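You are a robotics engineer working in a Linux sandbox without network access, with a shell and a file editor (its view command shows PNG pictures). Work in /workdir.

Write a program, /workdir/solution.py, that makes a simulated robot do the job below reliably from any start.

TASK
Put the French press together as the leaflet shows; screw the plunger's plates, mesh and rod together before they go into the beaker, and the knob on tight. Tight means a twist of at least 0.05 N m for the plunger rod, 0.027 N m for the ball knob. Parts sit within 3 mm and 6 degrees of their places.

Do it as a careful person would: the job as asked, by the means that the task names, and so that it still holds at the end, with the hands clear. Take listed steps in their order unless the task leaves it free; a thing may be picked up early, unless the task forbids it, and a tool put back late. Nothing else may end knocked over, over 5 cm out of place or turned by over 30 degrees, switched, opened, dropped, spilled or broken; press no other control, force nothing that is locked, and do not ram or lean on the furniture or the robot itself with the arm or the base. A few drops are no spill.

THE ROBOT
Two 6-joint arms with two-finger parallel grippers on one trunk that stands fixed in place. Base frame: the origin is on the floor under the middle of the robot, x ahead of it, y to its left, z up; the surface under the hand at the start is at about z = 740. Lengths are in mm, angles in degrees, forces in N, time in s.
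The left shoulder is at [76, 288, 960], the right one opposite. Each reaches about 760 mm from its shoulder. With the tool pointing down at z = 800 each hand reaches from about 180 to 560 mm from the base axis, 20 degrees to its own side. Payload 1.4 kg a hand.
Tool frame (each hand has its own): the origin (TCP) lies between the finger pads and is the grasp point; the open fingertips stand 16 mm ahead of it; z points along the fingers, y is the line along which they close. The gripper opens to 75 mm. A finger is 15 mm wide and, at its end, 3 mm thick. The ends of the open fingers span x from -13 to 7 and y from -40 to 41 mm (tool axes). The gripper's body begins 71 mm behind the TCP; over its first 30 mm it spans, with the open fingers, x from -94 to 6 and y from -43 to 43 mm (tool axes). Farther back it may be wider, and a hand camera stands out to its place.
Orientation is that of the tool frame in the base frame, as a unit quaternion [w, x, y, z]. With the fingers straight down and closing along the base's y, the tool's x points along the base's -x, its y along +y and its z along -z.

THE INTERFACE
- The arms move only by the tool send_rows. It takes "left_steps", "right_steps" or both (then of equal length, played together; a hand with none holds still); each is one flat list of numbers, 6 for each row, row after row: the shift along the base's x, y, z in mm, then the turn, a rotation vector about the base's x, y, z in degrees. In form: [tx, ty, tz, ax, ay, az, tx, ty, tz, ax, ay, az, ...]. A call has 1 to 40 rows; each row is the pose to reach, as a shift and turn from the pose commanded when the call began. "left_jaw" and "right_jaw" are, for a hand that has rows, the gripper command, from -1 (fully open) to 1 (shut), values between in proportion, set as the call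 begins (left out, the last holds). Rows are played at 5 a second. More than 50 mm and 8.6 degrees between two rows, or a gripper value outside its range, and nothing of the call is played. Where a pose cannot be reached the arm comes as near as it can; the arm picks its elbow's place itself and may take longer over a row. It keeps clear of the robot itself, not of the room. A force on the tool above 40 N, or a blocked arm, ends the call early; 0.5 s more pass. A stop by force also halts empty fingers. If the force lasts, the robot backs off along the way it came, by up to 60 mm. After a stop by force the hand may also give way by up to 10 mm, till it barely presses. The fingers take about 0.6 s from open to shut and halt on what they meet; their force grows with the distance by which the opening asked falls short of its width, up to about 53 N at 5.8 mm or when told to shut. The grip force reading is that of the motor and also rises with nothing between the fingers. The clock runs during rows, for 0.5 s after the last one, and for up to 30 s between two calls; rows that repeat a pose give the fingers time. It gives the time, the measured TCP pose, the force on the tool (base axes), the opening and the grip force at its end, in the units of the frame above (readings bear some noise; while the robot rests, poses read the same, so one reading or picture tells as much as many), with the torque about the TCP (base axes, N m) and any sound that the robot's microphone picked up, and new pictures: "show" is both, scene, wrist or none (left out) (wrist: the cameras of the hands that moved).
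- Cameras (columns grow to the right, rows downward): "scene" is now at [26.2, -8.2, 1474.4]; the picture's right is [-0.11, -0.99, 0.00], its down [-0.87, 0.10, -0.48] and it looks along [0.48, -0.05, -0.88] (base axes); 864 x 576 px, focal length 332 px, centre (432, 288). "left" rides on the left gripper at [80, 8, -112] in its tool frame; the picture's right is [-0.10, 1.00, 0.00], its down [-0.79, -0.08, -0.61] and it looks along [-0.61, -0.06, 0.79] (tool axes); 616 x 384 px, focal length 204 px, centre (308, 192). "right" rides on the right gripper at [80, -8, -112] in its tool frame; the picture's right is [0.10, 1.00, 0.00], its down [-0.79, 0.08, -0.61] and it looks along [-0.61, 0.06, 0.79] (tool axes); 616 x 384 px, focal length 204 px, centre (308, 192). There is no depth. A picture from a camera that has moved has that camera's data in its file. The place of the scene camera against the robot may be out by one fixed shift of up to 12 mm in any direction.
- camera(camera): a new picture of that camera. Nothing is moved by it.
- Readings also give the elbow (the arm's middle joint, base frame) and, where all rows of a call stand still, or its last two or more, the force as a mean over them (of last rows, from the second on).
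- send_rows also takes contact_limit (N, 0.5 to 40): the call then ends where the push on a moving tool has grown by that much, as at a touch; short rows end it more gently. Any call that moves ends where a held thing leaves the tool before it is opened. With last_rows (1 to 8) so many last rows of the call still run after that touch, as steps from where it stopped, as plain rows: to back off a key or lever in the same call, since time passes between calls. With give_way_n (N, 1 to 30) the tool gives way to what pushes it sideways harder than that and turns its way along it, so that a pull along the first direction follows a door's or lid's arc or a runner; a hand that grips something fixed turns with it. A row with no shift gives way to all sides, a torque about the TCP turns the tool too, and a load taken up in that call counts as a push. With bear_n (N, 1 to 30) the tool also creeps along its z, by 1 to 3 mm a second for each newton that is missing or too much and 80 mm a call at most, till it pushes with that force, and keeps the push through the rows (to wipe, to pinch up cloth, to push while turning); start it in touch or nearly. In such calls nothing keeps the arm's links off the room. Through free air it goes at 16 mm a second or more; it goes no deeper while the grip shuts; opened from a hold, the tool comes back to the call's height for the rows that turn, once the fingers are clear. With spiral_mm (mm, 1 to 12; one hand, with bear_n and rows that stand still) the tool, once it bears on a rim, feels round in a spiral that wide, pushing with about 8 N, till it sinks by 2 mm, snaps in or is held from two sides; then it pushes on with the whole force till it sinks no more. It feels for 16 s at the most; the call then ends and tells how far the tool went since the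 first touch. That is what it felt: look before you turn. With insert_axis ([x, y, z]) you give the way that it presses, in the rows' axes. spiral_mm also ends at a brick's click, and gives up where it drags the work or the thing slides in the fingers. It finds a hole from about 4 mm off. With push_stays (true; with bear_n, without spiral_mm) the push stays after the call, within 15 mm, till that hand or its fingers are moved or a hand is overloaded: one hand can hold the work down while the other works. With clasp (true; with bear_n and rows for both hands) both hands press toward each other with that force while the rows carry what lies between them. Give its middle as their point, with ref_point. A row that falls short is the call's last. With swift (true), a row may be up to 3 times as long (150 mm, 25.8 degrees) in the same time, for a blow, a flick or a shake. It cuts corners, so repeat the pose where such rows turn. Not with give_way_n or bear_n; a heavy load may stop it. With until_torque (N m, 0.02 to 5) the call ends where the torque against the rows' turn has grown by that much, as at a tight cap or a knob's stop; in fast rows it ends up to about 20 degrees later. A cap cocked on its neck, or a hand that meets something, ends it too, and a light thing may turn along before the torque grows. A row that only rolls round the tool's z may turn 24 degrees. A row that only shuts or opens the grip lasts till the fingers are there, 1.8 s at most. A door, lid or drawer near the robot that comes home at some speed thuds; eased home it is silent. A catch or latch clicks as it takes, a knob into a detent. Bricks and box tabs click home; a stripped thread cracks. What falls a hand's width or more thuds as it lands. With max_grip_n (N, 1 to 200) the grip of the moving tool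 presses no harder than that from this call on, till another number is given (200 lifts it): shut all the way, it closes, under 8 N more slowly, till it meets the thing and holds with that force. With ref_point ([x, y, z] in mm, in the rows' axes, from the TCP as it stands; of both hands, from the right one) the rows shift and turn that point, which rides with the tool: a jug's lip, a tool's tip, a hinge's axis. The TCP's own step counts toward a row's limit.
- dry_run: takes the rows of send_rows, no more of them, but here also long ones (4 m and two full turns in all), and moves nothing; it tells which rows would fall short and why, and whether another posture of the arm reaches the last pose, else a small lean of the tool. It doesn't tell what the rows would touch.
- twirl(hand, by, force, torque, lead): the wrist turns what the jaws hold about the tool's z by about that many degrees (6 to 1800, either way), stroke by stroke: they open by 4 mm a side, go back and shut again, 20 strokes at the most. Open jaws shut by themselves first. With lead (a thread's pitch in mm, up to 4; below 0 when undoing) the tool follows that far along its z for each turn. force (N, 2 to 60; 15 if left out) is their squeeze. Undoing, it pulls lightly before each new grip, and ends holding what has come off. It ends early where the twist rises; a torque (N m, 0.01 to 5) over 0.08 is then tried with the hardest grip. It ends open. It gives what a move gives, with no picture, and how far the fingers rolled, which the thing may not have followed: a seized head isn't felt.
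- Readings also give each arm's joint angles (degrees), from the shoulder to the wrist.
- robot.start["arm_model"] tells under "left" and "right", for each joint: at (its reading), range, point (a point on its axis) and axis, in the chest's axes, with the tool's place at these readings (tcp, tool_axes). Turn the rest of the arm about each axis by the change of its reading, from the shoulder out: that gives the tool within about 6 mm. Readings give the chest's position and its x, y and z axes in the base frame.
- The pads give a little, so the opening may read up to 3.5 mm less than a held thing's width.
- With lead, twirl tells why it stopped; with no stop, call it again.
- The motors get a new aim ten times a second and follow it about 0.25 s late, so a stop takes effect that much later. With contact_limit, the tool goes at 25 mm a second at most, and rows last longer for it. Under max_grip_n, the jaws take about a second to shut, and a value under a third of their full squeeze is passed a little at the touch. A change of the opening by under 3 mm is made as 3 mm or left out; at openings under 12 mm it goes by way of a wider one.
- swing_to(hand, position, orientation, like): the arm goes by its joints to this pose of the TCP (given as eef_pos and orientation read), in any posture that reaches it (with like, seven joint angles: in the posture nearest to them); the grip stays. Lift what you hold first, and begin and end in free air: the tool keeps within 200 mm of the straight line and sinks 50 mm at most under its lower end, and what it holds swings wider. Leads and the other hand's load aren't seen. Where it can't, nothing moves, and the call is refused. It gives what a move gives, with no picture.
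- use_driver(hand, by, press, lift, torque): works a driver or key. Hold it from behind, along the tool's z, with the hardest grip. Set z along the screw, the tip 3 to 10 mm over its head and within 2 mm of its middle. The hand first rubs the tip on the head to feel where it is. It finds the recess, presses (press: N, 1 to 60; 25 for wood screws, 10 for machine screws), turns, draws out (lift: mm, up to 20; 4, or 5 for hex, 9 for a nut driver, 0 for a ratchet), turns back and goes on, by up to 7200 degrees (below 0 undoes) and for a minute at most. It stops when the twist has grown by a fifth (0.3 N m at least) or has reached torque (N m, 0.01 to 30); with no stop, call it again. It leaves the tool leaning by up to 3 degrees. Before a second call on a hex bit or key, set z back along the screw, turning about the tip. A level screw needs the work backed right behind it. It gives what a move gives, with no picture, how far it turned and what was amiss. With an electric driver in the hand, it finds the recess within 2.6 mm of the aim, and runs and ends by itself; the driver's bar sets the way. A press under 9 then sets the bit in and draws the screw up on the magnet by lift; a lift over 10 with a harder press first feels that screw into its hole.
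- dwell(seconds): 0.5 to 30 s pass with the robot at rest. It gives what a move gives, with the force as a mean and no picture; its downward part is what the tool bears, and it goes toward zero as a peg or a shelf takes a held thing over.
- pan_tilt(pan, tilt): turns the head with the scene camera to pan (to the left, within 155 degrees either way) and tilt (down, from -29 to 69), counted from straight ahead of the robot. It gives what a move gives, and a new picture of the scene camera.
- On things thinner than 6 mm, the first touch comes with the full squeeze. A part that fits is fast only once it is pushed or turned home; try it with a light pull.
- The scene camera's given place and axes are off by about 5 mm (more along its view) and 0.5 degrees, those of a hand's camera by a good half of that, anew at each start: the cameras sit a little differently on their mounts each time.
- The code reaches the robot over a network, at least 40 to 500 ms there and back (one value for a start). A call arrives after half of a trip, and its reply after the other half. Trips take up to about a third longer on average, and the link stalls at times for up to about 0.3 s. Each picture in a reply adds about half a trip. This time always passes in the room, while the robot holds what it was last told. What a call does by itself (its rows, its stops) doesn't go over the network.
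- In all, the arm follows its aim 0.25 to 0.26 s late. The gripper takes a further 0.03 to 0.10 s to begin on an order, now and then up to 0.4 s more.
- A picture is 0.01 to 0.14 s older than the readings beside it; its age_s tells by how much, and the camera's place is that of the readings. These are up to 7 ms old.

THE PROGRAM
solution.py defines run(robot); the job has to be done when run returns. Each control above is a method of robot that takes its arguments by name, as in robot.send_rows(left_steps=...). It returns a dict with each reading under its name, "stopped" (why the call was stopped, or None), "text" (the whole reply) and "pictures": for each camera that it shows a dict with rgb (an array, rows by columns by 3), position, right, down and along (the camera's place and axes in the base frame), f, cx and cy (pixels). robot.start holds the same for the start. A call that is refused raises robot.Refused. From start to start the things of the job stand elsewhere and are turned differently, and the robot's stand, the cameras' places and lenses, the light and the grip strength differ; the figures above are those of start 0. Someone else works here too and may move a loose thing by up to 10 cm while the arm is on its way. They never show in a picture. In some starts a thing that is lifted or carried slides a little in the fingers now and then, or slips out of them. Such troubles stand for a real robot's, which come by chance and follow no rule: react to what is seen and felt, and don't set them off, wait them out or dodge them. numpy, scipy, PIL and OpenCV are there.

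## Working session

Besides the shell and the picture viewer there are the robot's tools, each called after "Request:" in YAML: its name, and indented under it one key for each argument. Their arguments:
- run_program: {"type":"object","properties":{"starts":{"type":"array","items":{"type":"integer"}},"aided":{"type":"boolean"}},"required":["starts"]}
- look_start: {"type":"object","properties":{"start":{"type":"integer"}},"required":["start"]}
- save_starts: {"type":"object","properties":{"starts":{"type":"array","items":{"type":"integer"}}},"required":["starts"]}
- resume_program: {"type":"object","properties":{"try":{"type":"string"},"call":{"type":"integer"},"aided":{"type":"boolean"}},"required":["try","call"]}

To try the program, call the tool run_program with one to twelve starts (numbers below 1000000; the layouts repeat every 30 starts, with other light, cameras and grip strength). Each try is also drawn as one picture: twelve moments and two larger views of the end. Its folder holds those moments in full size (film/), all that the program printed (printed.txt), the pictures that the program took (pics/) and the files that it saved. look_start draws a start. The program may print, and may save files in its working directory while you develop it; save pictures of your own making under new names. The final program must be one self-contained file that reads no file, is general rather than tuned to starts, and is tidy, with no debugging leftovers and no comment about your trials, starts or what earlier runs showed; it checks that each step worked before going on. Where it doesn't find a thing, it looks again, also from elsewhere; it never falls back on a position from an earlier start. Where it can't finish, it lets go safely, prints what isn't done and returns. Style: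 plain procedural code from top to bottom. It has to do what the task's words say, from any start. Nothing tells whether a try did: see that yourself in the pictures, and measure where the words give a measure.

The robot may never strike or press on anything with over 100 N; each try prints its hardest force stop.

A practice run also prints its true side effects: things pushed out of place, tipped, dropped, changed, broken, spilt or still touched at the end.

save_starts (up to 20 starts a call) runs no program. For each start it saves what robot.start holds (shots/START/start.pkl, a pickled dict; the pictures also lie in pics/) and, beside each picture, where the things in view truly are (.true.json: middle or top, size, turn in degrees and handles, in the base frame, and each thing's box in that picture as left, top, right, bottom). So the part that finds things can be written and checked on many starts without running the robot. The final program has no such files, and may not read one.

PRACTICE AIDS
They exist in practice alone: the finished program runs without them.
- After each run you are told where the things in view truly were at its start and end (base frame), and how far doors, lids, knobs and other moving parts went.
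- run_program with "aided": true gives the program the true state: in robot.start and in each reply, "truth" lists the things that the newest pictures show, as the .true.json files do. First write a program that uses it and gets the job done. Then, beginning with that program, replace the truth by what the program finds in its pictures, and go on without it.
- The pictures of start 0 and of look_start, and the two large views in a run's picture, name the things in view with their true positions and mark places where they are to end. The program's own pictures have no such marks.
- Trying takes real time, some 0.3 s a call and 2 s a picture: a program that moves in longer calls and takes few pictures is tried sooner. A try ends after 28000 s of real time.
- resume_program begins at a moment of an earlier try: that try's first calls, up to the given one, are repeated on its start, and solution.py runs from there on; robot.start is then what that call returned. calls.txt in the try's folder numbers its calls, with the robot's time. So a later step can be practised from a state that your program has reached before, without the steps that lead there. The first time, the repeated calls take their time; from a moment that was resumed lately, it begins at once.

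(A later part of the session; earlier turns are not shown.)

Request:
run_program:
  starts: [103,106,109,101,90,95]
  aided: true

```text
start 103: the program ran to its end; ended at 675 s after 494 calls; force stops 0; side effects: none; picture: runs/033_start103/film.png
truly, at the start (base frame, mm): copper frame middle [494.0, -155.0, 789.0], turned 144.0 degrees; glass beaker middle [530.0, -409.0, 806.0], turned -95.0 degrees; bottom plate middle [440.0, 186.0, 759.0], turned -89.0 degrees; mesh disc middle [530.0, 187.0, 757.0], turned -89.0 degrees; spring plate middle [531.0, 97.0, 759.0], turned -89.0 degrees; strainer collar middle [538.0, -314.0, 756.0], turned -95.0 degrees; copper lid middle [434.0, -401.0, 757.0], turned -95.0 degrees; plunger rod middle [441.0, 96.0, 821.0], turned -89.0 degrees; ball knob middle [442.0, -306.0, 757.0], turned -95.0 degrees; teal tray middle [486.0, -358.0, 747.0], turned -95.0 degrees; blue tray middle [486.0, 142.0, 752.0], turned -89.0 degrees
truly, at the end (base frame, mm): copper frame middle [494.0, -155.0, 789.0], turned 144.0 degrees; glass beaker middle [530.0, -409.0, 806.0], turned -95.0 degrees; bottom plate middle [434.0, 193.0, 759.0], turned -87.0 degrees; mesh disc middle [434.0, 194.0, 755.0], turned -30.0 degrees; spring plate middle [434.0, 194.0, 759.0], turned -25.0 degrees; strainer collar middle [538.0, -314.0, 756.0], turned -95.0 degrees; copper lid middle [434.0, -401.0, 757.0], turned -95.0 degrees; plunger rod middle [441.0, 96.0, 821.0], turned -90.0 degrees; ball knob middle [442.0, -306.0, 757.0], turned -95.0 degrees; blue tray middle [486.0, 142.0, 752.0], turned -90.0 degrees; teal tray middle [486.0, -358.0, 747.0], turned -95.0 degrees; red napkin middle [461.0, -676.0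, 756.0], its own corners [[426.0, -649.0, 741.0], [473.0, -597.0, 752.0], [559.0, -645.0, 766.0], [399.0, -772.0, 741.0]], 32% lying open

start 106: the program ran to its end; ended at 839 s after 674 calls; force stops 0; side effects: none; picture: runs/033_start106/film.png
truly, at the start (base frame, mm): copper frame middle [568.0, 74.0, 789.0], turned 113.0 degrees; glass beaker middle [569.0, -238.0, 806.0], turned -92.0 degrees; bottom plate middle [475.0, 342.0, 759.0], turned -92.0 degrees; mesh disc middle [565.0, 339.0, 757.0], turned -92.0 degrees; spring plate middle [562.0, 249.0, 759.0], turned -92.0 degrees; strainer collar middle [572.0, -143.0, 756.0], turned -92.0 degrees; copper lid middle [473.0, -235.0, 757.0], turned -92.0 degrees; plunger rod middle [472.0, 252.0, 821.0], turned -92.0 degrees; ball knob middle [476.0, -140.0, 757.0], turned -92.0 degrees; red napkin middle [461.0, -526.0, 756.0], its own corners [[426.0, -499.0, 741.0], [473.0, -447.0, 752.0], [559.0, -495.0, 766.0], [399.0, -622.0, 741.0]], 32% lying open; blue tray middle [519.0, 295.0, 752.0], turned -92.0 degrees; teal tray middle [522.0, -189.0, 747.0], turned -92.0 degrees
truly, at the end (base frame, mm): copper frame middle [568.0, 74.0, 789.0], turned 113.0 degrees; glass beaker middle [569.0, -238.0, 806.0], turned -92.0 degrees; bottom plate middle [449.0, 340.0, 759.0], turned -93.0 degrees; mesh disc middle [449.0, 340.0, 755.0], turned -15.0 degrees; spring plate middle [390.0, 331.0, 743.0], turned -19.0 degrees; strainer collar middle [572.0, -143.0, 756.0], turned -92.0 degrees; copper lid middle [473.0, -235.0, 757.0], turned -92.0 degrees; plunger rod middle [472.0, 251.0, 821.0], turned -92.0 degrees; ball knob middle [476.0, -140.0, 757.0], turned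 -92.0 degrees; blue tray middle [519.0, 295.0, 752.0], turned -92.0 degrees; red napkin middle [461.0, -526.0, 756.0], its own corners [[426.0, -499.0, 741.0], [473.0, -447.0, 752.0], [559.0, -495.0, 766.0], [399.0, -622.0, 741.0]], 32% lying open; leaflet middle [793.0, 81.0, 873.0], turned -81.0 degrees; teal tray middle [522.0, -189.0, 747.0], turned -92.0 degrees
^^^^^^^^^^^^^^^^^^^
  File "solution.py", line 1152, in leave_on
    raise Mishap(f"the {load['name']} doesn't sit on the {guide['name']}")
<run_path>.Mishap: the spring plate doesn't sit on the mesh

start 109: the program ran to its end; ended at 542 s after 410 calls; force stops 0; side effects: none; picture: runs/033_start109/film.png
truly, at the start (base frame, mm): copper frame middle [510.0, -84.0, 789.0], turned -75.0 degrees; glass beaker middle [575.0, -362.0, 806.0], turned -97.0 degrees; bottom plate middle [455.0, 240.0, 759.0], turned -90.0 degrees; mesh disc middle [545.0, 240.0, 757.0], turned -90.0 degrees; spring plate middle [545.0, 150.0, 759.0], turned -90.0 degrees; strainer collar middle [587.0, -267.0, 756.0], turned -97.0 degrees; copper lid middle [479.0, -350.0, 757.0], turned -97.0 degrees; plunger rod middle [455.0, 150.0, 821.0], turned -90.0 degrees; ball knob middle [491.0, -254.0, 757.0], turned -97.0 degrees; red napkin middle [461.0, -626.0, 756.0], its own corners [[426.0, -599.0, 741.0], [473.0, -547.0, 752.0], [559.0, -595.0, 766.0], [399.0, -722.0, 741.0]], 32% lying open; blue tray middle [500.0, 195.0, 752.0], turned -90.0 degrees; teal tray middle [533.0, -308.0, 747.0], turned -97.0 degrees
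truly, at the end (base frame, mm): copper frame middle [510.0, -84.0, 789.0], turned -75.0 degrees; glass beaker middle [575.0, -362.0, 806.0], turned -97.0 degrees; bottom plate middle [460.0, 240.0, 759.0], turned -97.0 degrees; mesh disc middle [460.0, 240.0, 755.0], turned -84.0 degrees; spring plate middle [460.0, 240.0, 759.0], turned -35.0 degrees; strainer collar middle [587.0, -267.0, 756.0], turned -97.0 degrees; copper lid middle [479.0, -350.0, 757.0], turned -97.0 degrees; plunger rod middle [455.0, 150.0, 821.0], turned -90.0 degrees; ball knob middle [491.0, -254.0, 757.0], turned -97.0 degrees; blue tray middle [500.0, 195.0, 752.0], turned -90.0 degrees; red napkin middle [461.0, -626.0, 756.0], its own corners [[426.0, -599.0, 741.0], [473.0, -547.0, 752.0], [559.0, -595.0, 766.0], [399.0, -722.0, 741.0]], 32% lying open; teal tray middle [533.0, -308.0, 747.0], turned -97.0 degrees; leaflet middle [798.0, -39.0, 873.0], turned -84.0 degrees

start 101: the program ran to its end; ended at 515 s after 397 calls; force stops 0; side effects: none; picture: runs/033_start101/film.png
truly, at the start (base frame, mm): copper frame middle [606.0, -9.0, 789.0], turned -118.0 degrees; glass beaker middle [598.0, -303.0, 806.0], turned -90.0 degrees; bottom plate middle [492.0, 288.0, 759.0], turned -88.0 degrees; mesh disc middle [582.0, 291.0, 757.0], turned -88.0 degrees; spring plate middle [585.0, 201.0, 759.0], turned -88.0 degrees; strainer collar middle [598.0, -207.0, 756.0], turned -90.0 degrees; copper lid middle [502.0, -303.0, 757.0], turned -90.0 degrees; plunger rod middle [495.0, 198.0, 821.0], turned -88.0 degrees; ball knob middle [502.0, -207.0, 757.0], turned -90.0 degrees; blue tray middle [538.0, 245.0, 752.0], turned -88.0 degrees;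 red napkin middle [511.0, -576.0, 756.0], its own corners [[476.0, -549.0, 741.0], [523.0, -497.0, 752.0], [609.0, -545.0, 766.0], [449.0, -672.0, 741.0]], 32% lying open; teal tray middle [550.0, -255.0, 747.0], turned -90.0 degrees
truly, at the end (base frame, mm): copper frame middle [606.0, -9.0, 789.0], turned -118.0 degrees; glass beaker middle [598.0, -303.0, 806.0], turned -90.0 degrees; bottom plate middle [472.0, 289.0, 759.0], turned -92.0 degrees; mesh disc middle [473.0, 289.0, 755.0], turned -38.0 degrees; spring plate middle [472.0, 289.0, 759.0], turned -68.0 degrees; strainer collar middle [598.0, -207.0, 756.0], turned -90.0 degrees; copper lid middle [502.0, -303.0, 757.0], turned -90.0 degrees; plunger rod middle [495.0, 198.0, 821.0], turned -88.0 degrees; ball knob middle [502.0, -207.0, 757.0], turned -90.0 degrees; blue tray middle [539.0, 245.0, 752.0], turned -88.0 degrees; red napkin middle [511.0, -576.0, 756.0], its own corners [[476.0, -549.0, 741.0], [523.0, -497.0, 752.0], [609.0, -545.0, 766.0], [449.0, -672.0, 741.0]], 32% lying open; leaflet middle [792.0, 24.0, 873.0], turned -90.0 degrees; teal tray middle [550.0, -255.0, 747.0], turned -90.0 degrees

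start 90: the program ran to its end; ended at 559 s after 398 calls; force stops 0; side effects: none; picture: runs/033_start90/film.png
truly, at the start (base frame, mm): copper frame middle [453.0, -30.0, 789.0], turned 11.0 degrees; glass beaker middle [469.0, -290.0, 806.0], turned -84.0 degrees; bottom plate middle [330.0, 288.0, 759.0], turned -91.0 degrees; mesh disc middle [420.0, 286.0, 757.0], turned -91.0 degrees; spring plate middle [418.0, 196.0, 759.0], turned -91.0 degrees; strainer collar middle [459.0, -194.0, 756.0], turned -84.0 degrees; copper lid middle [374.0, -300.0, 757.0], turned -84.0 degrees; plunger rod middle [328.0, 199.0, 821.0], turned -91.0 degrees; ball knob middle [363.0, -205.0, 757.0], turned -84.0 degrees; blue tray middle [374.0, 242.0, 752.0], turned -91.0 degrees; teal tray middle [416.0, -247.0, 747.0], turned -84.0 degrees; leaflet middle [709.0, -2.0, 873.0], turned -108.0 degrees
truly, at the end (base frame, mm): copper frame middle [453.0, -30.0, 789.0], turned 11.0 degrees; glass beaker middle [469.0, -290.0, 806.0], turned -84.0 degrees; bottom plate middle [322.0, 289.0, 759.0], turned -91.0 degrees; mesh disc middle [322.0, 290.0, 755.0], turned -106.0 degrees; spring plate middle [322.0, 290.0, 759.0], turned -48.0 degrees; strainer collar middle [459.0, -194.0, 756.0], turned -84.0 degrees; copper lid middle [374.0, -300.0, 757.0], turned -84.0 degrees; plunger rod middle [328.0, 198.0, 821.0], turned -91.0 degrees; ball knob middle [363.0, -205.0, 757.0], turned -84.0 degrees; blue tray middle [374.0, 242.0, 752.0], turned -91.0 degrees; red napkin middle [361.0, -576.0, 756.0], its own corners [[326.0, -549.0, 741.0], [373.0, -497.0, 752.0], [459.0, -544.0, 766.0], [299.0, -671.0, 741.0]], 32% lying open; teal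 tray middle [416.0, -247.0, 747.0], turned -84.0 degrees

start 95: the program ran to its end; ended at 326 s after 184 calls; force stops 0; side effects: none; picture: runs/033_start95/film.png
truly, at the start (base frame, mm): copper frame middle [497.0, -15.0, 789.0], turned 102.0 degrees; glass beaker middle [469.0, -375.0, 806.0], turned -126.0 degrees; bottom plate middle [405.0, 240.0, 759.0], turned -90.0 degrees; mesh disc middle [495.0, 240.0, 757.0], turned -90.0 degrees; spring plate middle [495.0, 150.0, 759.0], turned -90.0 degrees; strainer collar middle [525.0, -297.0, 756.0], turned -126.0 degrees; copper lid middle [391.0, -319.0, 757.0], turned -126.0 degrees; plunger rod middle [405.0, 150.0, 821.0], turned -90.0 degrees; ball knob middle [447.0, -241.0, 757.0], turned -126.0 degrees; red napkin middle [411.0, -626.0, 756.0], its own corners [[376.0, -599.0, 741.0], [423.0, -547.0, 752.0], [509.0, -595.0, 766.0], [349.0, -722.0, 741.0]], 32% lying open; teal tray middle [458.0, -308.0, 747.0], turned -126.0 degrees; blue tray middle [450.0, 195.0, 752.0], turned -90.0 degrees
truly, at the end (base frame, mm): copper frame middle [497.0, -15.0, 789.0], turned 102.0 degrees; glass beaker middle [469.0, -375.0, 806.0], turned -126.0 degrees; bottom plate middle [397.0, 238.0, 759.0], turned -91.0 degrees; mesh disc middle [380.0, 228.0, 760.0], turned -83.0 degrees; spring plate middle [495.0, 150.0, 759.0], turned -90.0 degrees; strainer collar middle [525.0, -297.0, 756.0], turned -126.0 degrees; copper lid middle [391.0, -319.0, 757.0], turned -126.0 degrees; plunger rod middle [405.0, 150.0, 821.0], turned -90.0 degrees; ball knob middle [447.0, -241.0, 757.0], turned -126.0 degrees; blue tray middle [450.0, 195.0, 752.0], turned -90.0 degrees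; red napkin middle [411.0, -626.0, 756.0], its own corners [[376.0, -599.0, 741.0], [423.0, -547.0, 752.0], [509.0, -595.0, 766.0], [349.0, -722.0, 741.0]], 32% lying open; teal tray middle [458.0, -308.0, 747.0], turned -126.0 degrees
^^^^^^^^^^^^^^^^^^^
  File "solution.py", line 1152, in leave_on
    raise Mishap(f"the {load['name']} doesn't sit on the {guide['name']}")
<run_path>.Mishap: the mesh doesn't sit on the bottom plate
```

```bash
cd /workdir; for r in runs/033_*; do echo $r; grep TRIAL $r/log.txt | cut -d' ' -f4- | sed 's/ nan//g' | tr '\n' ';'; echo; done; grep -A60 "SURVEY" runs/033_start95/log.txt | cut -c1-160 | tail -42
```

```text
runs/033_start101
mesh 0 3.5 [-0.  -0.2] d 9.57;mesh 2.0 3.5 [-0.8  1.4] d 9.92;mesh 3.2 3.5 [-0.4  2.7] d -0.45 -0.5 -0.29;spri 0 3.5 [-0.1 -0.2] d 7.15;spri 2.0 3.5 [1.6 1.5] d 2.01 9.7 9.7;spri 3.2 3.5 [3. 1.] d 0.72 0.66 0.97;spri 0 5.5 [0.6 0.4] d 9.32;spri 2.0 5.5 [ 2.7 -0.4] d 0.49 0.39 0.89;spri 3.2 5.5 [3.  2.6] d 0.58 0.56 0.87;spri 0 3.5 [-1.4 -0.8] d 9.7;spri 2.0 3.5 [ 0.2 -1.6] d -3.28 -1.7 0.73;spri 3.2 3.5 [-3.4 -1.3] d 9.05;spri 0 5.5 [-0.  -0.1] d -4.6 -3.96 0.78;spri 2.0 5.5 [-1.3 -0.9] d 9.46;spri 3.2 5.5 [0.3 3.6] d -1.43 -0.02 0.8;
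runs/033_start103
mesh 0 3.5 [ 0.2 -0.9] d 9.31;mesh 2.0 3.5 [-0.2  1.9] d -2.88 -1.24 10.25;mesh 3.2 3.5 [-3.   2.5] d 0.96 1.0 1.31;spri 0 3.5 [0.3 0.4] d 6.9;spri 2.0 3.5 [-0.4  2.4] d 9.66;spri 3.2 3.5 [ 0.8 -3.9] d -2.06 0.03 0.23;spri 0 5.5 [-0.4 -0.4] d 0.19 0.16 0.56;spri 2.0 5.5 [ 0.5 -1.6] d 0.3 0.16 0.44;spri 3.2 5.5 [-2.8  1.3] d 0.39 3.19 9.79;spri 0 3.5 [ 0.  -0.8] d 1.84 8.84 8.84;spri 2.0 3.5 [0.6 2.3] d 1.32 5.97 9.06;spri 3.2 3.5 [-1.2  2.9] d 0.28 0.22 0.52;spri 0 5.5 [0.6 0.3] d 11.63;spri 2.0 5.5 [2.7 0.4] d 0.6 0.31 0.7;spri 3.2 5.5 [ 2.8 -2.9] d 0.23 0.61 0.37;
runs/033_start106
mesh 0 3.5 [-0.6  0.2] d 8.83;mesh 2.0 3.5 [-1.2 -0. ] d -1.86 0.84 9.08;mesh 3.2 3.5 [ 2.5 -0.7] d 0.68 0.86 0.97;spri 0 3.5 [2.1 0.5] d -0.23 1.34 2.24;spri 2.0 3.5 [-2.2  2. ] d 0.63 0.65 0.82;spri 3.2 3.5 [2.2 2.7] d 0.35 0.32 0.52;spri 0 5.5 [-2.   2.3] d 7.29;spri 2.0 5.5 [0.1 1.1] d 7.32;spri 3.2 5.5 [-2.8 -0.6] d -1.03 0.1 0.5;spri 0 3.5 [-1.   0.7] d 7.2;spri 2.0 3.5 [-2.2  0.7] d 7.47;spri 3.2 3.5 [-2.7 -2.2] d 0.37 0.7 1.0;spri 0 5.5 [-0.  -0.8] d 7.28;spri 2.0 5.5 [ 1.5 -0.6] d 6.53;spri 3.2 5.5 [-0.6  3.4] d 0.11 0.12 0.32;
runs/033_start109
mesh 0 3.5 [-0.5  0.1] d 9.5;mesh 2.0 3.5 [1.7 0.6] d -5.21 -3.38 -1.15;mesh 3.2 3.5 [-1.8 -2.7] d -0.34 5.09 9.17;spri 0 3.5 [0.5 0.2] d 0.01 7.14 9.63;spri 2.0 3.5 [-1.8 -0.5] d 0.02 3.36 9.09;spri 3.2 3.5 [ 0.  -2.8] d 9.45;spri 0 5.5 [0.3 0.3] d -0.76 -0.75 -0.24;spri 2.0 5.5 [0.8 2.4] d -0.46 -0.46 0.18;spri 3.2 5.5 [0.4 3.5] d -0.54 -0.53 0.12;spri 0 3.5 [-0.3  0.7] d -0.43 -0.59 0.23;spri 2.0 3.5 [ 0.1 -1.5] d -0.54 -0.66 0.03;spri 3.2 3.5 [-0.7  2.9] d -0.54 -0.64 0.18;spri 0 5.5 [0.4 0.2] d 0.95 6.21 9.46;spri 2.0 5.5 [1.6 1.4] d -0.25 -0.19 0.41;spri 3.2 5.5 [3.9 1.3] d -0.11 -0.28 0.47;
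runs/033_start90
mesh 0 3.5 [-0.3 -0.2] d 10.22;mesh 2.0 3.5 [-1.   1.7] d 9.84;mesh 3.2 3.5 [-0.4 -3.3] d -0.61 -0.5 0.09;spri 0 3.5 [ 0.5 -0.7] d 9.28;spri 2.0 3.5 [ 1.7 -0.2] d 0.06 -0.04 0.55;spri 3.2 3.5 [ 2.4 -2.8] d 0.03 0.09 0.78;spri 0 5.5 [ 0.2 -0.4] d 9.26;spri 2.0 5.5 [ 1.1 -2.4] d 0.13 0.31 0.9;spri 3.2 5.5 [-1.5 -2.8] d 9.37;spri 0 3.5 [ 0.1 -0.2] d 9.22;spri 2.0 3.5 [2.2 1. ] d 0.22 0.36 1.35;spri 3.2 3.5 [-1.5 -3.2] d 0.46 0.63 1.12;spri 0 5.5 [1.5 0.6] d 9.39;spri 2.0 5.5 [-2.1 -0. ] d 9.6;spri 3.2 5.5 [ 2.8 -2.3] d 0.63 0.64 1.63;
runs/033_start95
mesh 0 3.5 [-0.6 -0.4] d 8.83;mesh 2.0 3.5 [-1.5 -0.8] d 0.55 6.64 8.84;mesh 3.2 3.5 [-0.5  3.4] d 1.45 6.62 8.88;
[80 196]   v31 held mesh [405.  244.3 773.8] m 0.71 77  in [-2.4  0.1  4.5] [ 0.1 -0.1] lean 0.1 op 49.1 | 402 240 773 t1 y-91
[80 196]   v31 stand bottom plate [406.5 244.3 744. ] m 0.7 54  y 72 dz -0.6 | 403 240 744 t0 y-90
[83 199]   v32 held mesh [405.2 243.  779.4] m 0.64 77  in [-2.4  0.1  4.5] [ 0.  -0.1] lean 0.1 op 49.1 | 402 239 779 t1 y-91
[83 199]   v32 stand bottom plate [406.7 243.8 744. ] m 0.55 66  y 74 dz 3.0 | 403 240 744 t0 y-90
[89 207] feel_down bottom plate 29.45 
[92 214] feel_down bottom plate 21.16 
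[92 214] TRIAL mesh 2.0 3.5 [-1.5 -0.8] d 0.55 6.64 8.84
[94 216]   v33 held mesh [402.1 241.6 775.3] m 0.62 78  in [-2.4  0.1  4.5] [-0.  -0.2] lean 0.3 op 49.1 | 399 236 775 t1 y-91
[94 216]   v33 stand bottom plate [402.8 241.6 744. ] m 0.6 66  y 79 dz -0.6 | 399 236 744 t0 y-91
[95 216]   v34 held mesh [402.1 241.6 775.4] m 0.62 77  in [-2.4  0.1  4.5] [ 0.  -0.2] lean 0.3 op 49.1 | 399 236 775 t1 y-91
[95 216]   v34 stand bottom plate [402.8 241.6 744. ] m 0.59 66  y 78 dz -1.4 | 399 236 744 t0 y-91
[100 223]   v35 held mesh [403.4 244.8 779.8] m 0.7 76  in [-2.4  0.1  4.6] [ 0.1 -0.2] lean 0.1 op 48.9 | 400 239 779 t1 y-91
[100 223]   v35 stand bottom plate [402.5 241.6 744. ] m 0.64 74  y 107 dz 0.2 | 399 236 744 t0 y-91
[104 227]   v36 held mesh [402.4 244.7 778.6] m 0.71 76  in [-2.4  0.1  4.5] [ 0.1 -0.2] lean 0.2 op 48.9 | 399 239 778 t1 y-91
[104 227]   v36 stand bottom plate [402.9 241.3 744. ] m 0.58 71  y 148 dz -0.9 | 399 236 744 t0 y-91
[109 234] feel_down bottom plate 28.55 
[112 241] feel_down bottom plate 21.12 
[112 241] TRIAL mesh 3.2 3.5 [-0.5  3.4] d 1.45 6.62 8.88
[114 243]   v37 held mesh [400.5 243.4 775. ] m 0.64 77  in [-2.4  0.1  4.4] [-0.  -0.1] lean 0.5 op 48.9 | 397 238 774 t1 y-91
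[114 243]   v37 stand bottom plate [400.5 243.2 744. ] m 0.64 62  y -163 dz -1.0 | 397 238 744 t0 y-91
[115 243]   v38 held mesh [400.5 243.4 775. ] m 0.64 76  in [-2.4  0.1  4.5] [-0.  -0.1] lean 0.5 op 48.9 | 397 238 774 t1 y-91
[115 243]   v38 stand bottom plate [400.5 243.2 744. ] m 0.64 64  y -165 dz -0.3 | 397 238 744 t0 y-91
[117 246]   v39 held mesh [400.4 243.4 778.8] m 0.63 76  in [-2.4  0.1  4.5] [ 0.  -0.2] lean 0.4 op 48.9 | 397 238 778 t1 y-91
[117 246]   v39 stand bottom plate [400.5 243.1 744. ] m 0.57 70  y -166 dz -0.8 | 397 238 744 t0 y-91
[119 249] feel_down bottom plate 34.93 
[120 249]   v40 held mesh [401.6 243.4 778.5] m 0.7 76  in [-2.4  0.1  4.6] [ 0.  -0.1] lean 0.3 op 48.9 | 398 238 778 t1 y-91
[120 249]   v40 stand bottom plate [400.6 243.3 744. ] m 0.64 69  y -153 dz -1.8 | 397 238 744 t0 y-91
[122 251]   v41 SLIDE mesh [-5.1 -0.1  8.5] [-5.2 -0.1 10.1] [ 7.8 -0.1]
[122 251]   v41 held mesh [403.3 244.3 774.6] m 0.74 74  in [-5.2 -0.1 10.3] [ 7.8 -0. ] lean 7.2 op 48.9 | 397 238 780 t1 y-90
[122 251]   v41 stand bottom plate [400.5 243.4 744. ] m 0.7 63  y -149 dz -0.7 | 397 238 744 t0 y-91
[128 258]   v42 held mesh [398.6 243.6 778.5] m 0.63 74  in [-5.3 -0.1 10.3] [ 7.9 -0.1] lean 0.5 op 48.9 | 394 238 780 t8 y-91
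[128 258]   v42 stand bottom plate [399.8 243.2 744. ] m 0.73 50  y -130 dz 1.3 | 397 238 744 t0 y-91
[131 263] feel_down bottom plate 32.38 
[132 263]   v43 held mesh [400.  243.1 776.2] m 0.68 74  in [-5.3 -0.1 10.2] [ 7.8 -0.1] lean 0.8 op 48.9 | 395 238 778 t7 y-91
[132 263]   v43 stand bottom plate [399.9 242.9 744. ] m 0.62 55  y -99 dz 1.3 | 397 238 744 t0 y-91
[134 265]   v44 held mesh [397.1 243.1 776.8] m 0.71 72  in [-5.3 -0.1 10.4] [ 7.8 -0.1] lean 0.5 op 48.9 | 393 238 778 t8 y-91
[134 265]   v44 stand bottom plate [403.3 245.4 744. ] m 0.48 40  y -69 dz 0.6 | 397 238 744 t0 y-91
[139 270]   v45 held mesh [402.4 244.4 780.4] m 0.63 74  in [-5.3 -0.1 10.2] [ 7.8 -0.1] lean 0.8 op 48.9 | 398 238 782 t7 y-91
[139 270]   v45 stand bottom plate [399.5 244.3 744. ] m 0.56 60  y -28 dz 0.3 | 397 238 744 t0 y-91
[144 276]   v46 held mesh [397.5 243.8 778. ] m 0.7 72  in [-5.3 -0.1 10.5] [ 7.8 -0.1] lean 0.5 op 48.9 | 393 238 780 t8 y-91
[144 276]   v46 stand bottom plate [397.3 242.7 744. ] m 0.38 54 NO! y -28 dz -1.8 | 397 238 744 t0 y-91
[146 279] feel_down bottom plate 34.9 
```

```bash
cd /workdir && tac runs/033_start106/log.txt | awk '/TRIAL/{exit} {print}' | tac | grep -E "feel_down|SLIDE|thread_on|sits|NO!" | cut -c1-160 | head -20;  tac runs/033_start106/log.txt | awk '/TRIAL/{exit} {print}' | tac | head -24 | cut -c1-160
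```

```text
[481 641] feel_down mesh 20.77 
[511 671] feel_down mesh 23.07 
[535 694] feel_down mesh 24.42 
[566 725] feel_down mesh 14.7 
[596 755] feel_down mesh 14.74 
[625 785] feel_down mesh 20.29 
[645 805] feel_down mesh 24.76 
[648 807]   v153 held spring plate [456.5 345.3 776.7] m 0.42 91 NO! in [-9.2 -1.1 17.5] [-11.6   0.2] lean 0.3 op 50.4 | 444 338 784 t0 y-19
[653 812]   v154 held spring plate [455.  342.2 779.5] m 0.45 91 NO! in [-9.2 -1.1 17.5] [-11.6   0.2] lean 0.2 op 50.4 | 443 336 788 t0 y-19
[658 818]   v155 held spring plate [451.9 341.7 779.5] m 0.43 91 NO! in [-9.2 -1.1 17.5] [-11.6   0.2] lean 0.2 op 50.4 | 440 334 787 t1 y-19
[663 824]   v156 held spring plate [452.5 344.  780.1] m 0.43 91 NO! in [-9.2 -1.1 17.5] [-11.6   0.2] lean 0.3 op 50.4 | 440 335 788 t0 y-19
[671 834] feel_down mesh 11.11 
[671 834] thread_on mesh 8.89 
[674 839] sits spring plate mesh False 
[459 619]   v110 held spring plate [452.2 347.1 774.2] m 0.93 92  in [-1.5 -0.2  7.1] [-11.9   0.2] lean 0.8 op 50.4 | 449 344 774 t1 y-20
[459 619]   v110 stand mesh [451.1 343.6 754. ] m 0.78 48  y 76 dz -1.1 | 448 340 754 t0 y-15
[460 619]   v111 held spring plate [452.2 347.  774.3] m 0.92 92  in [-1.5 -0.2  7.1] [-11.9   0.1] lean 0.8 op 50.4 | 449 344 774 t1 y-20
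[460 619]   v111 stand mesh [451.1 343.6 754. ] m 0.8 47  y 76 dz -1.0 | 448 340 754 t0 y-15
[465 625]   v112 held spring plate [453.9 344.3 782.9] m 0.93 92  in [-1.5 -0.2  7. ] [-11.9   0.2] lean 0.3 op 50.4 | 450 342 783 t1 y-20
[465 625]   v112 stand mesh [451.5 341.4 754. ] m 0.71 57  y 76 dz 2.3 | 448 340 754 t0 y-15
[470 630]   v113 held spring plate [450.5 341.5 778.9] m 0.93 92  in [-1.5 -0.2  7. ] [-12.    0.2] lean 0.1 op 50.4 | 446 340 778 t0 y-20
[470 630]   v113 stand mesh [454.3 341.  754. ] m 0.67 44  y 76 dz 2.2 | 448 340 754 t0 y-15
[472 631]   v114 held spring plate [453.4 341.4 779.2] m 0.96 92  in [-1.5 -0.2  7.1] [-11.9   0.1] lean 0.2 op 50.4 | 450 340 779 t1 y-19
[472 631]   v114 stand mesh [451.4 342.  754. ] m 0.82 46  y 76 dz -1.2 | 448 340 754 t0 y-15
[477 636]   v115 held spring plate [451.3 343.2 779. ] m 0.93 92  in [-1.5 -0.2  7. ] [-12.    0.2] lean 0.3 op 50.4 | 448 340 778 t0 y-20
[477 636]   v115 stand mesh [451.4 343.7 754. ] m 0.78 45  y 76 dz -0.1 | 448 340 754 t0 y-15
[481 641] feel_down mesh 20.77 
[482 641]   v116 held spring plate [452.1 344.4 775.3] m 0.9 92  in [-1.5 -0.2  7.1] [-11.9   0.1] lean 0.3 op 50.4 | 448 341 775 t1 y-20
[482 641]   v116 stand mesh [451.9 342.2 754. ] m 0.74 49  y 76 dz 0.3 | 448 340 754 t0 y-15
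[484 643]   v117 held spring plate [449.1 343.6 775.2] m 0.91 92  in [-1.5 -0.2  7. ] [-11.9   0.1] lean 0.5 op 50.4 | 445 340 775 t1 y-20
[484 643]   v117 stand mesh [454.1 343.9 754. ] m 0.72 38  y 76 dz -0.1 | 448 340 754 t0 y-15
[489 648]   v118 held spring plate [453.7 344.6 779.4] m 0.95 92  in [-1.5 -0.2  7. ] [-12.    0.2] lean 0.1 op 50.4 | 450 341 779 t0 y-20
[489 648]   v118 stand mesh [452.2 341.8 754. ] m 0.7 51  y 76 dz -1.5 | 448 340 754 t0 y-15
[494 653]   v119 held spring plate [452.8 342.6 779.5] m 0.95 92  in [-1.5 -0.2  7. ] [-11.9   0.2] lean 0.3 op 50.4 | 449 341 779 t1 y-19
[494 653]   v119 stand mesh [451.6 341.7 754. ] m 0.69 48  y 76 dz 3.6 | 448 340 754 t0 y-15
[499 658]   v120 held spring plate [450.4 342.1 778.4] m 0.92 92  in [-1.5 -0.2  7. ] [-11.9   0.2] lean 0.5 op 50.4 | 447 340 778 t1 y-19
[499 658]   v120 stand mesh [452.2 341.4 754. ] m 0.72 46  y 76 dz -0.7 | 448 340 754 t0 y-15
[504 662]   v121 held spring plate [452.4 342.  780.6] m 0.91 92  in [-1.5 -0.2  7. ] [-11.9   0.2] lean 0.4 op 50.4 | 449 340 780 t1 y-19
```

```bash
cd /workdir && cat > /tmp/mc.py <<'E'
import numpy as np
rng=np.random.default_rng(0)
line=np.arange(-4.8,4.9,0.3); a,l=(c.ravel() for c in np.meshgrid(line,line)); P=np.c_[a,l]
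def sim(gain,mark,rad,markaim=0):
    out=[]
    for _ in range(1500):
        bias=rng.normal(0,[1.5,1.0]); sysd=rng.normal(0,[1.5,0.7]); chance=np.exp(-.5*(a/2)**2-.5*(l/1.4)**2); drift=np.zeros(2)
        for n in range(1,17):
            b=P[chance.argmax()]-drift; c=b+sysd+rng.normal(0,0.8,2)
            if np.linalg.norm(c-bias)<1.2: break
            met=c+rng.normal(0,0.6,2); drift+=gain*(met-b-drift)
            chance*=1-mark*np.exp(-(np.linalg.norm(P-met,axis=1)/rad)**4)
            if markaim: chance*=1-markaim*np.exp(-(np.linalg.norm(P-b-drift,axis=1)/rad)**4)
        else: n=17
        out.append(n)
    out=np.array(out); return f"mean {out.mean():.2f} fail {np.mean(out>16):.3f}"
for args in [(0,.9,1.3),(.3,.9,1.3),(.5,.9,1.3),(.4,.7,1.3),(.4,.7,1.6),(.4,.6,1.6),(0,.5,1.3,.5),(.4,.5,1.3,.3)]: print(args,sim(*args))
E
python3 /tmp/mc.py
```

```text
(0, 0.9, 1.3) mean 7.55 fail 0.215
(0.3, 0.9, 1.3) mean 5.45 fail 0.075
(0.5, 0.9, 1.3) mean 5.51 fail 0.087
(0.4, 0.7, 1.3) mean 5.40 fail 0.080
(0.4, 0.7, 1.6) mean 5.28 fail 0.065
(0.4, 0.6, 1.6) mean 5.11 fail 0.059
(0, 0.5, 1.3, 0.5) mean 6.65 fail 0.134
(0.4, 0.5, 1.3, 0.3) mean 5.37 fail 0.082
```

```bash
cd /workdir && ls src exp tools && wc -l src/*.py
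```

```text
exp:
drops.py
e1.py
e10.py
e11.py
e2.py
e3.py
e4.py
e5.py
e6.py
e7.py
e8.py
e9.py
state.py
wig.py

src:
10_geometry.py
20_shapes.py
30_vision.py
40_arm.py
50_motion.py
60_survey.py
65_finding.py
70_skills.py
80_job.py
90_run.py

tools:
L
T
build.py
bundle.py
crop.py
dev.py
fingers.py
hooks.py
kin.py
lib.py
mont.py
names.py
ref010.pkl
rings.py
sag.py
sag2.py
show.py
side.py
slips.py
state.py
sub.py
tab.py
trayfit.py
zerr.py
zsum.py
   80 src/10_geometry.py
  123 src/20_shapes.py
  140 src/30_vision.py
  104 src/40_arm.py
  201 src/50_motion.py
  113 src/60_survey.py
  188 src/65_finding.py
  305 src/70_skills.py
  179 src/80_job.py
   65 src/90_run.py
 1498 total
```

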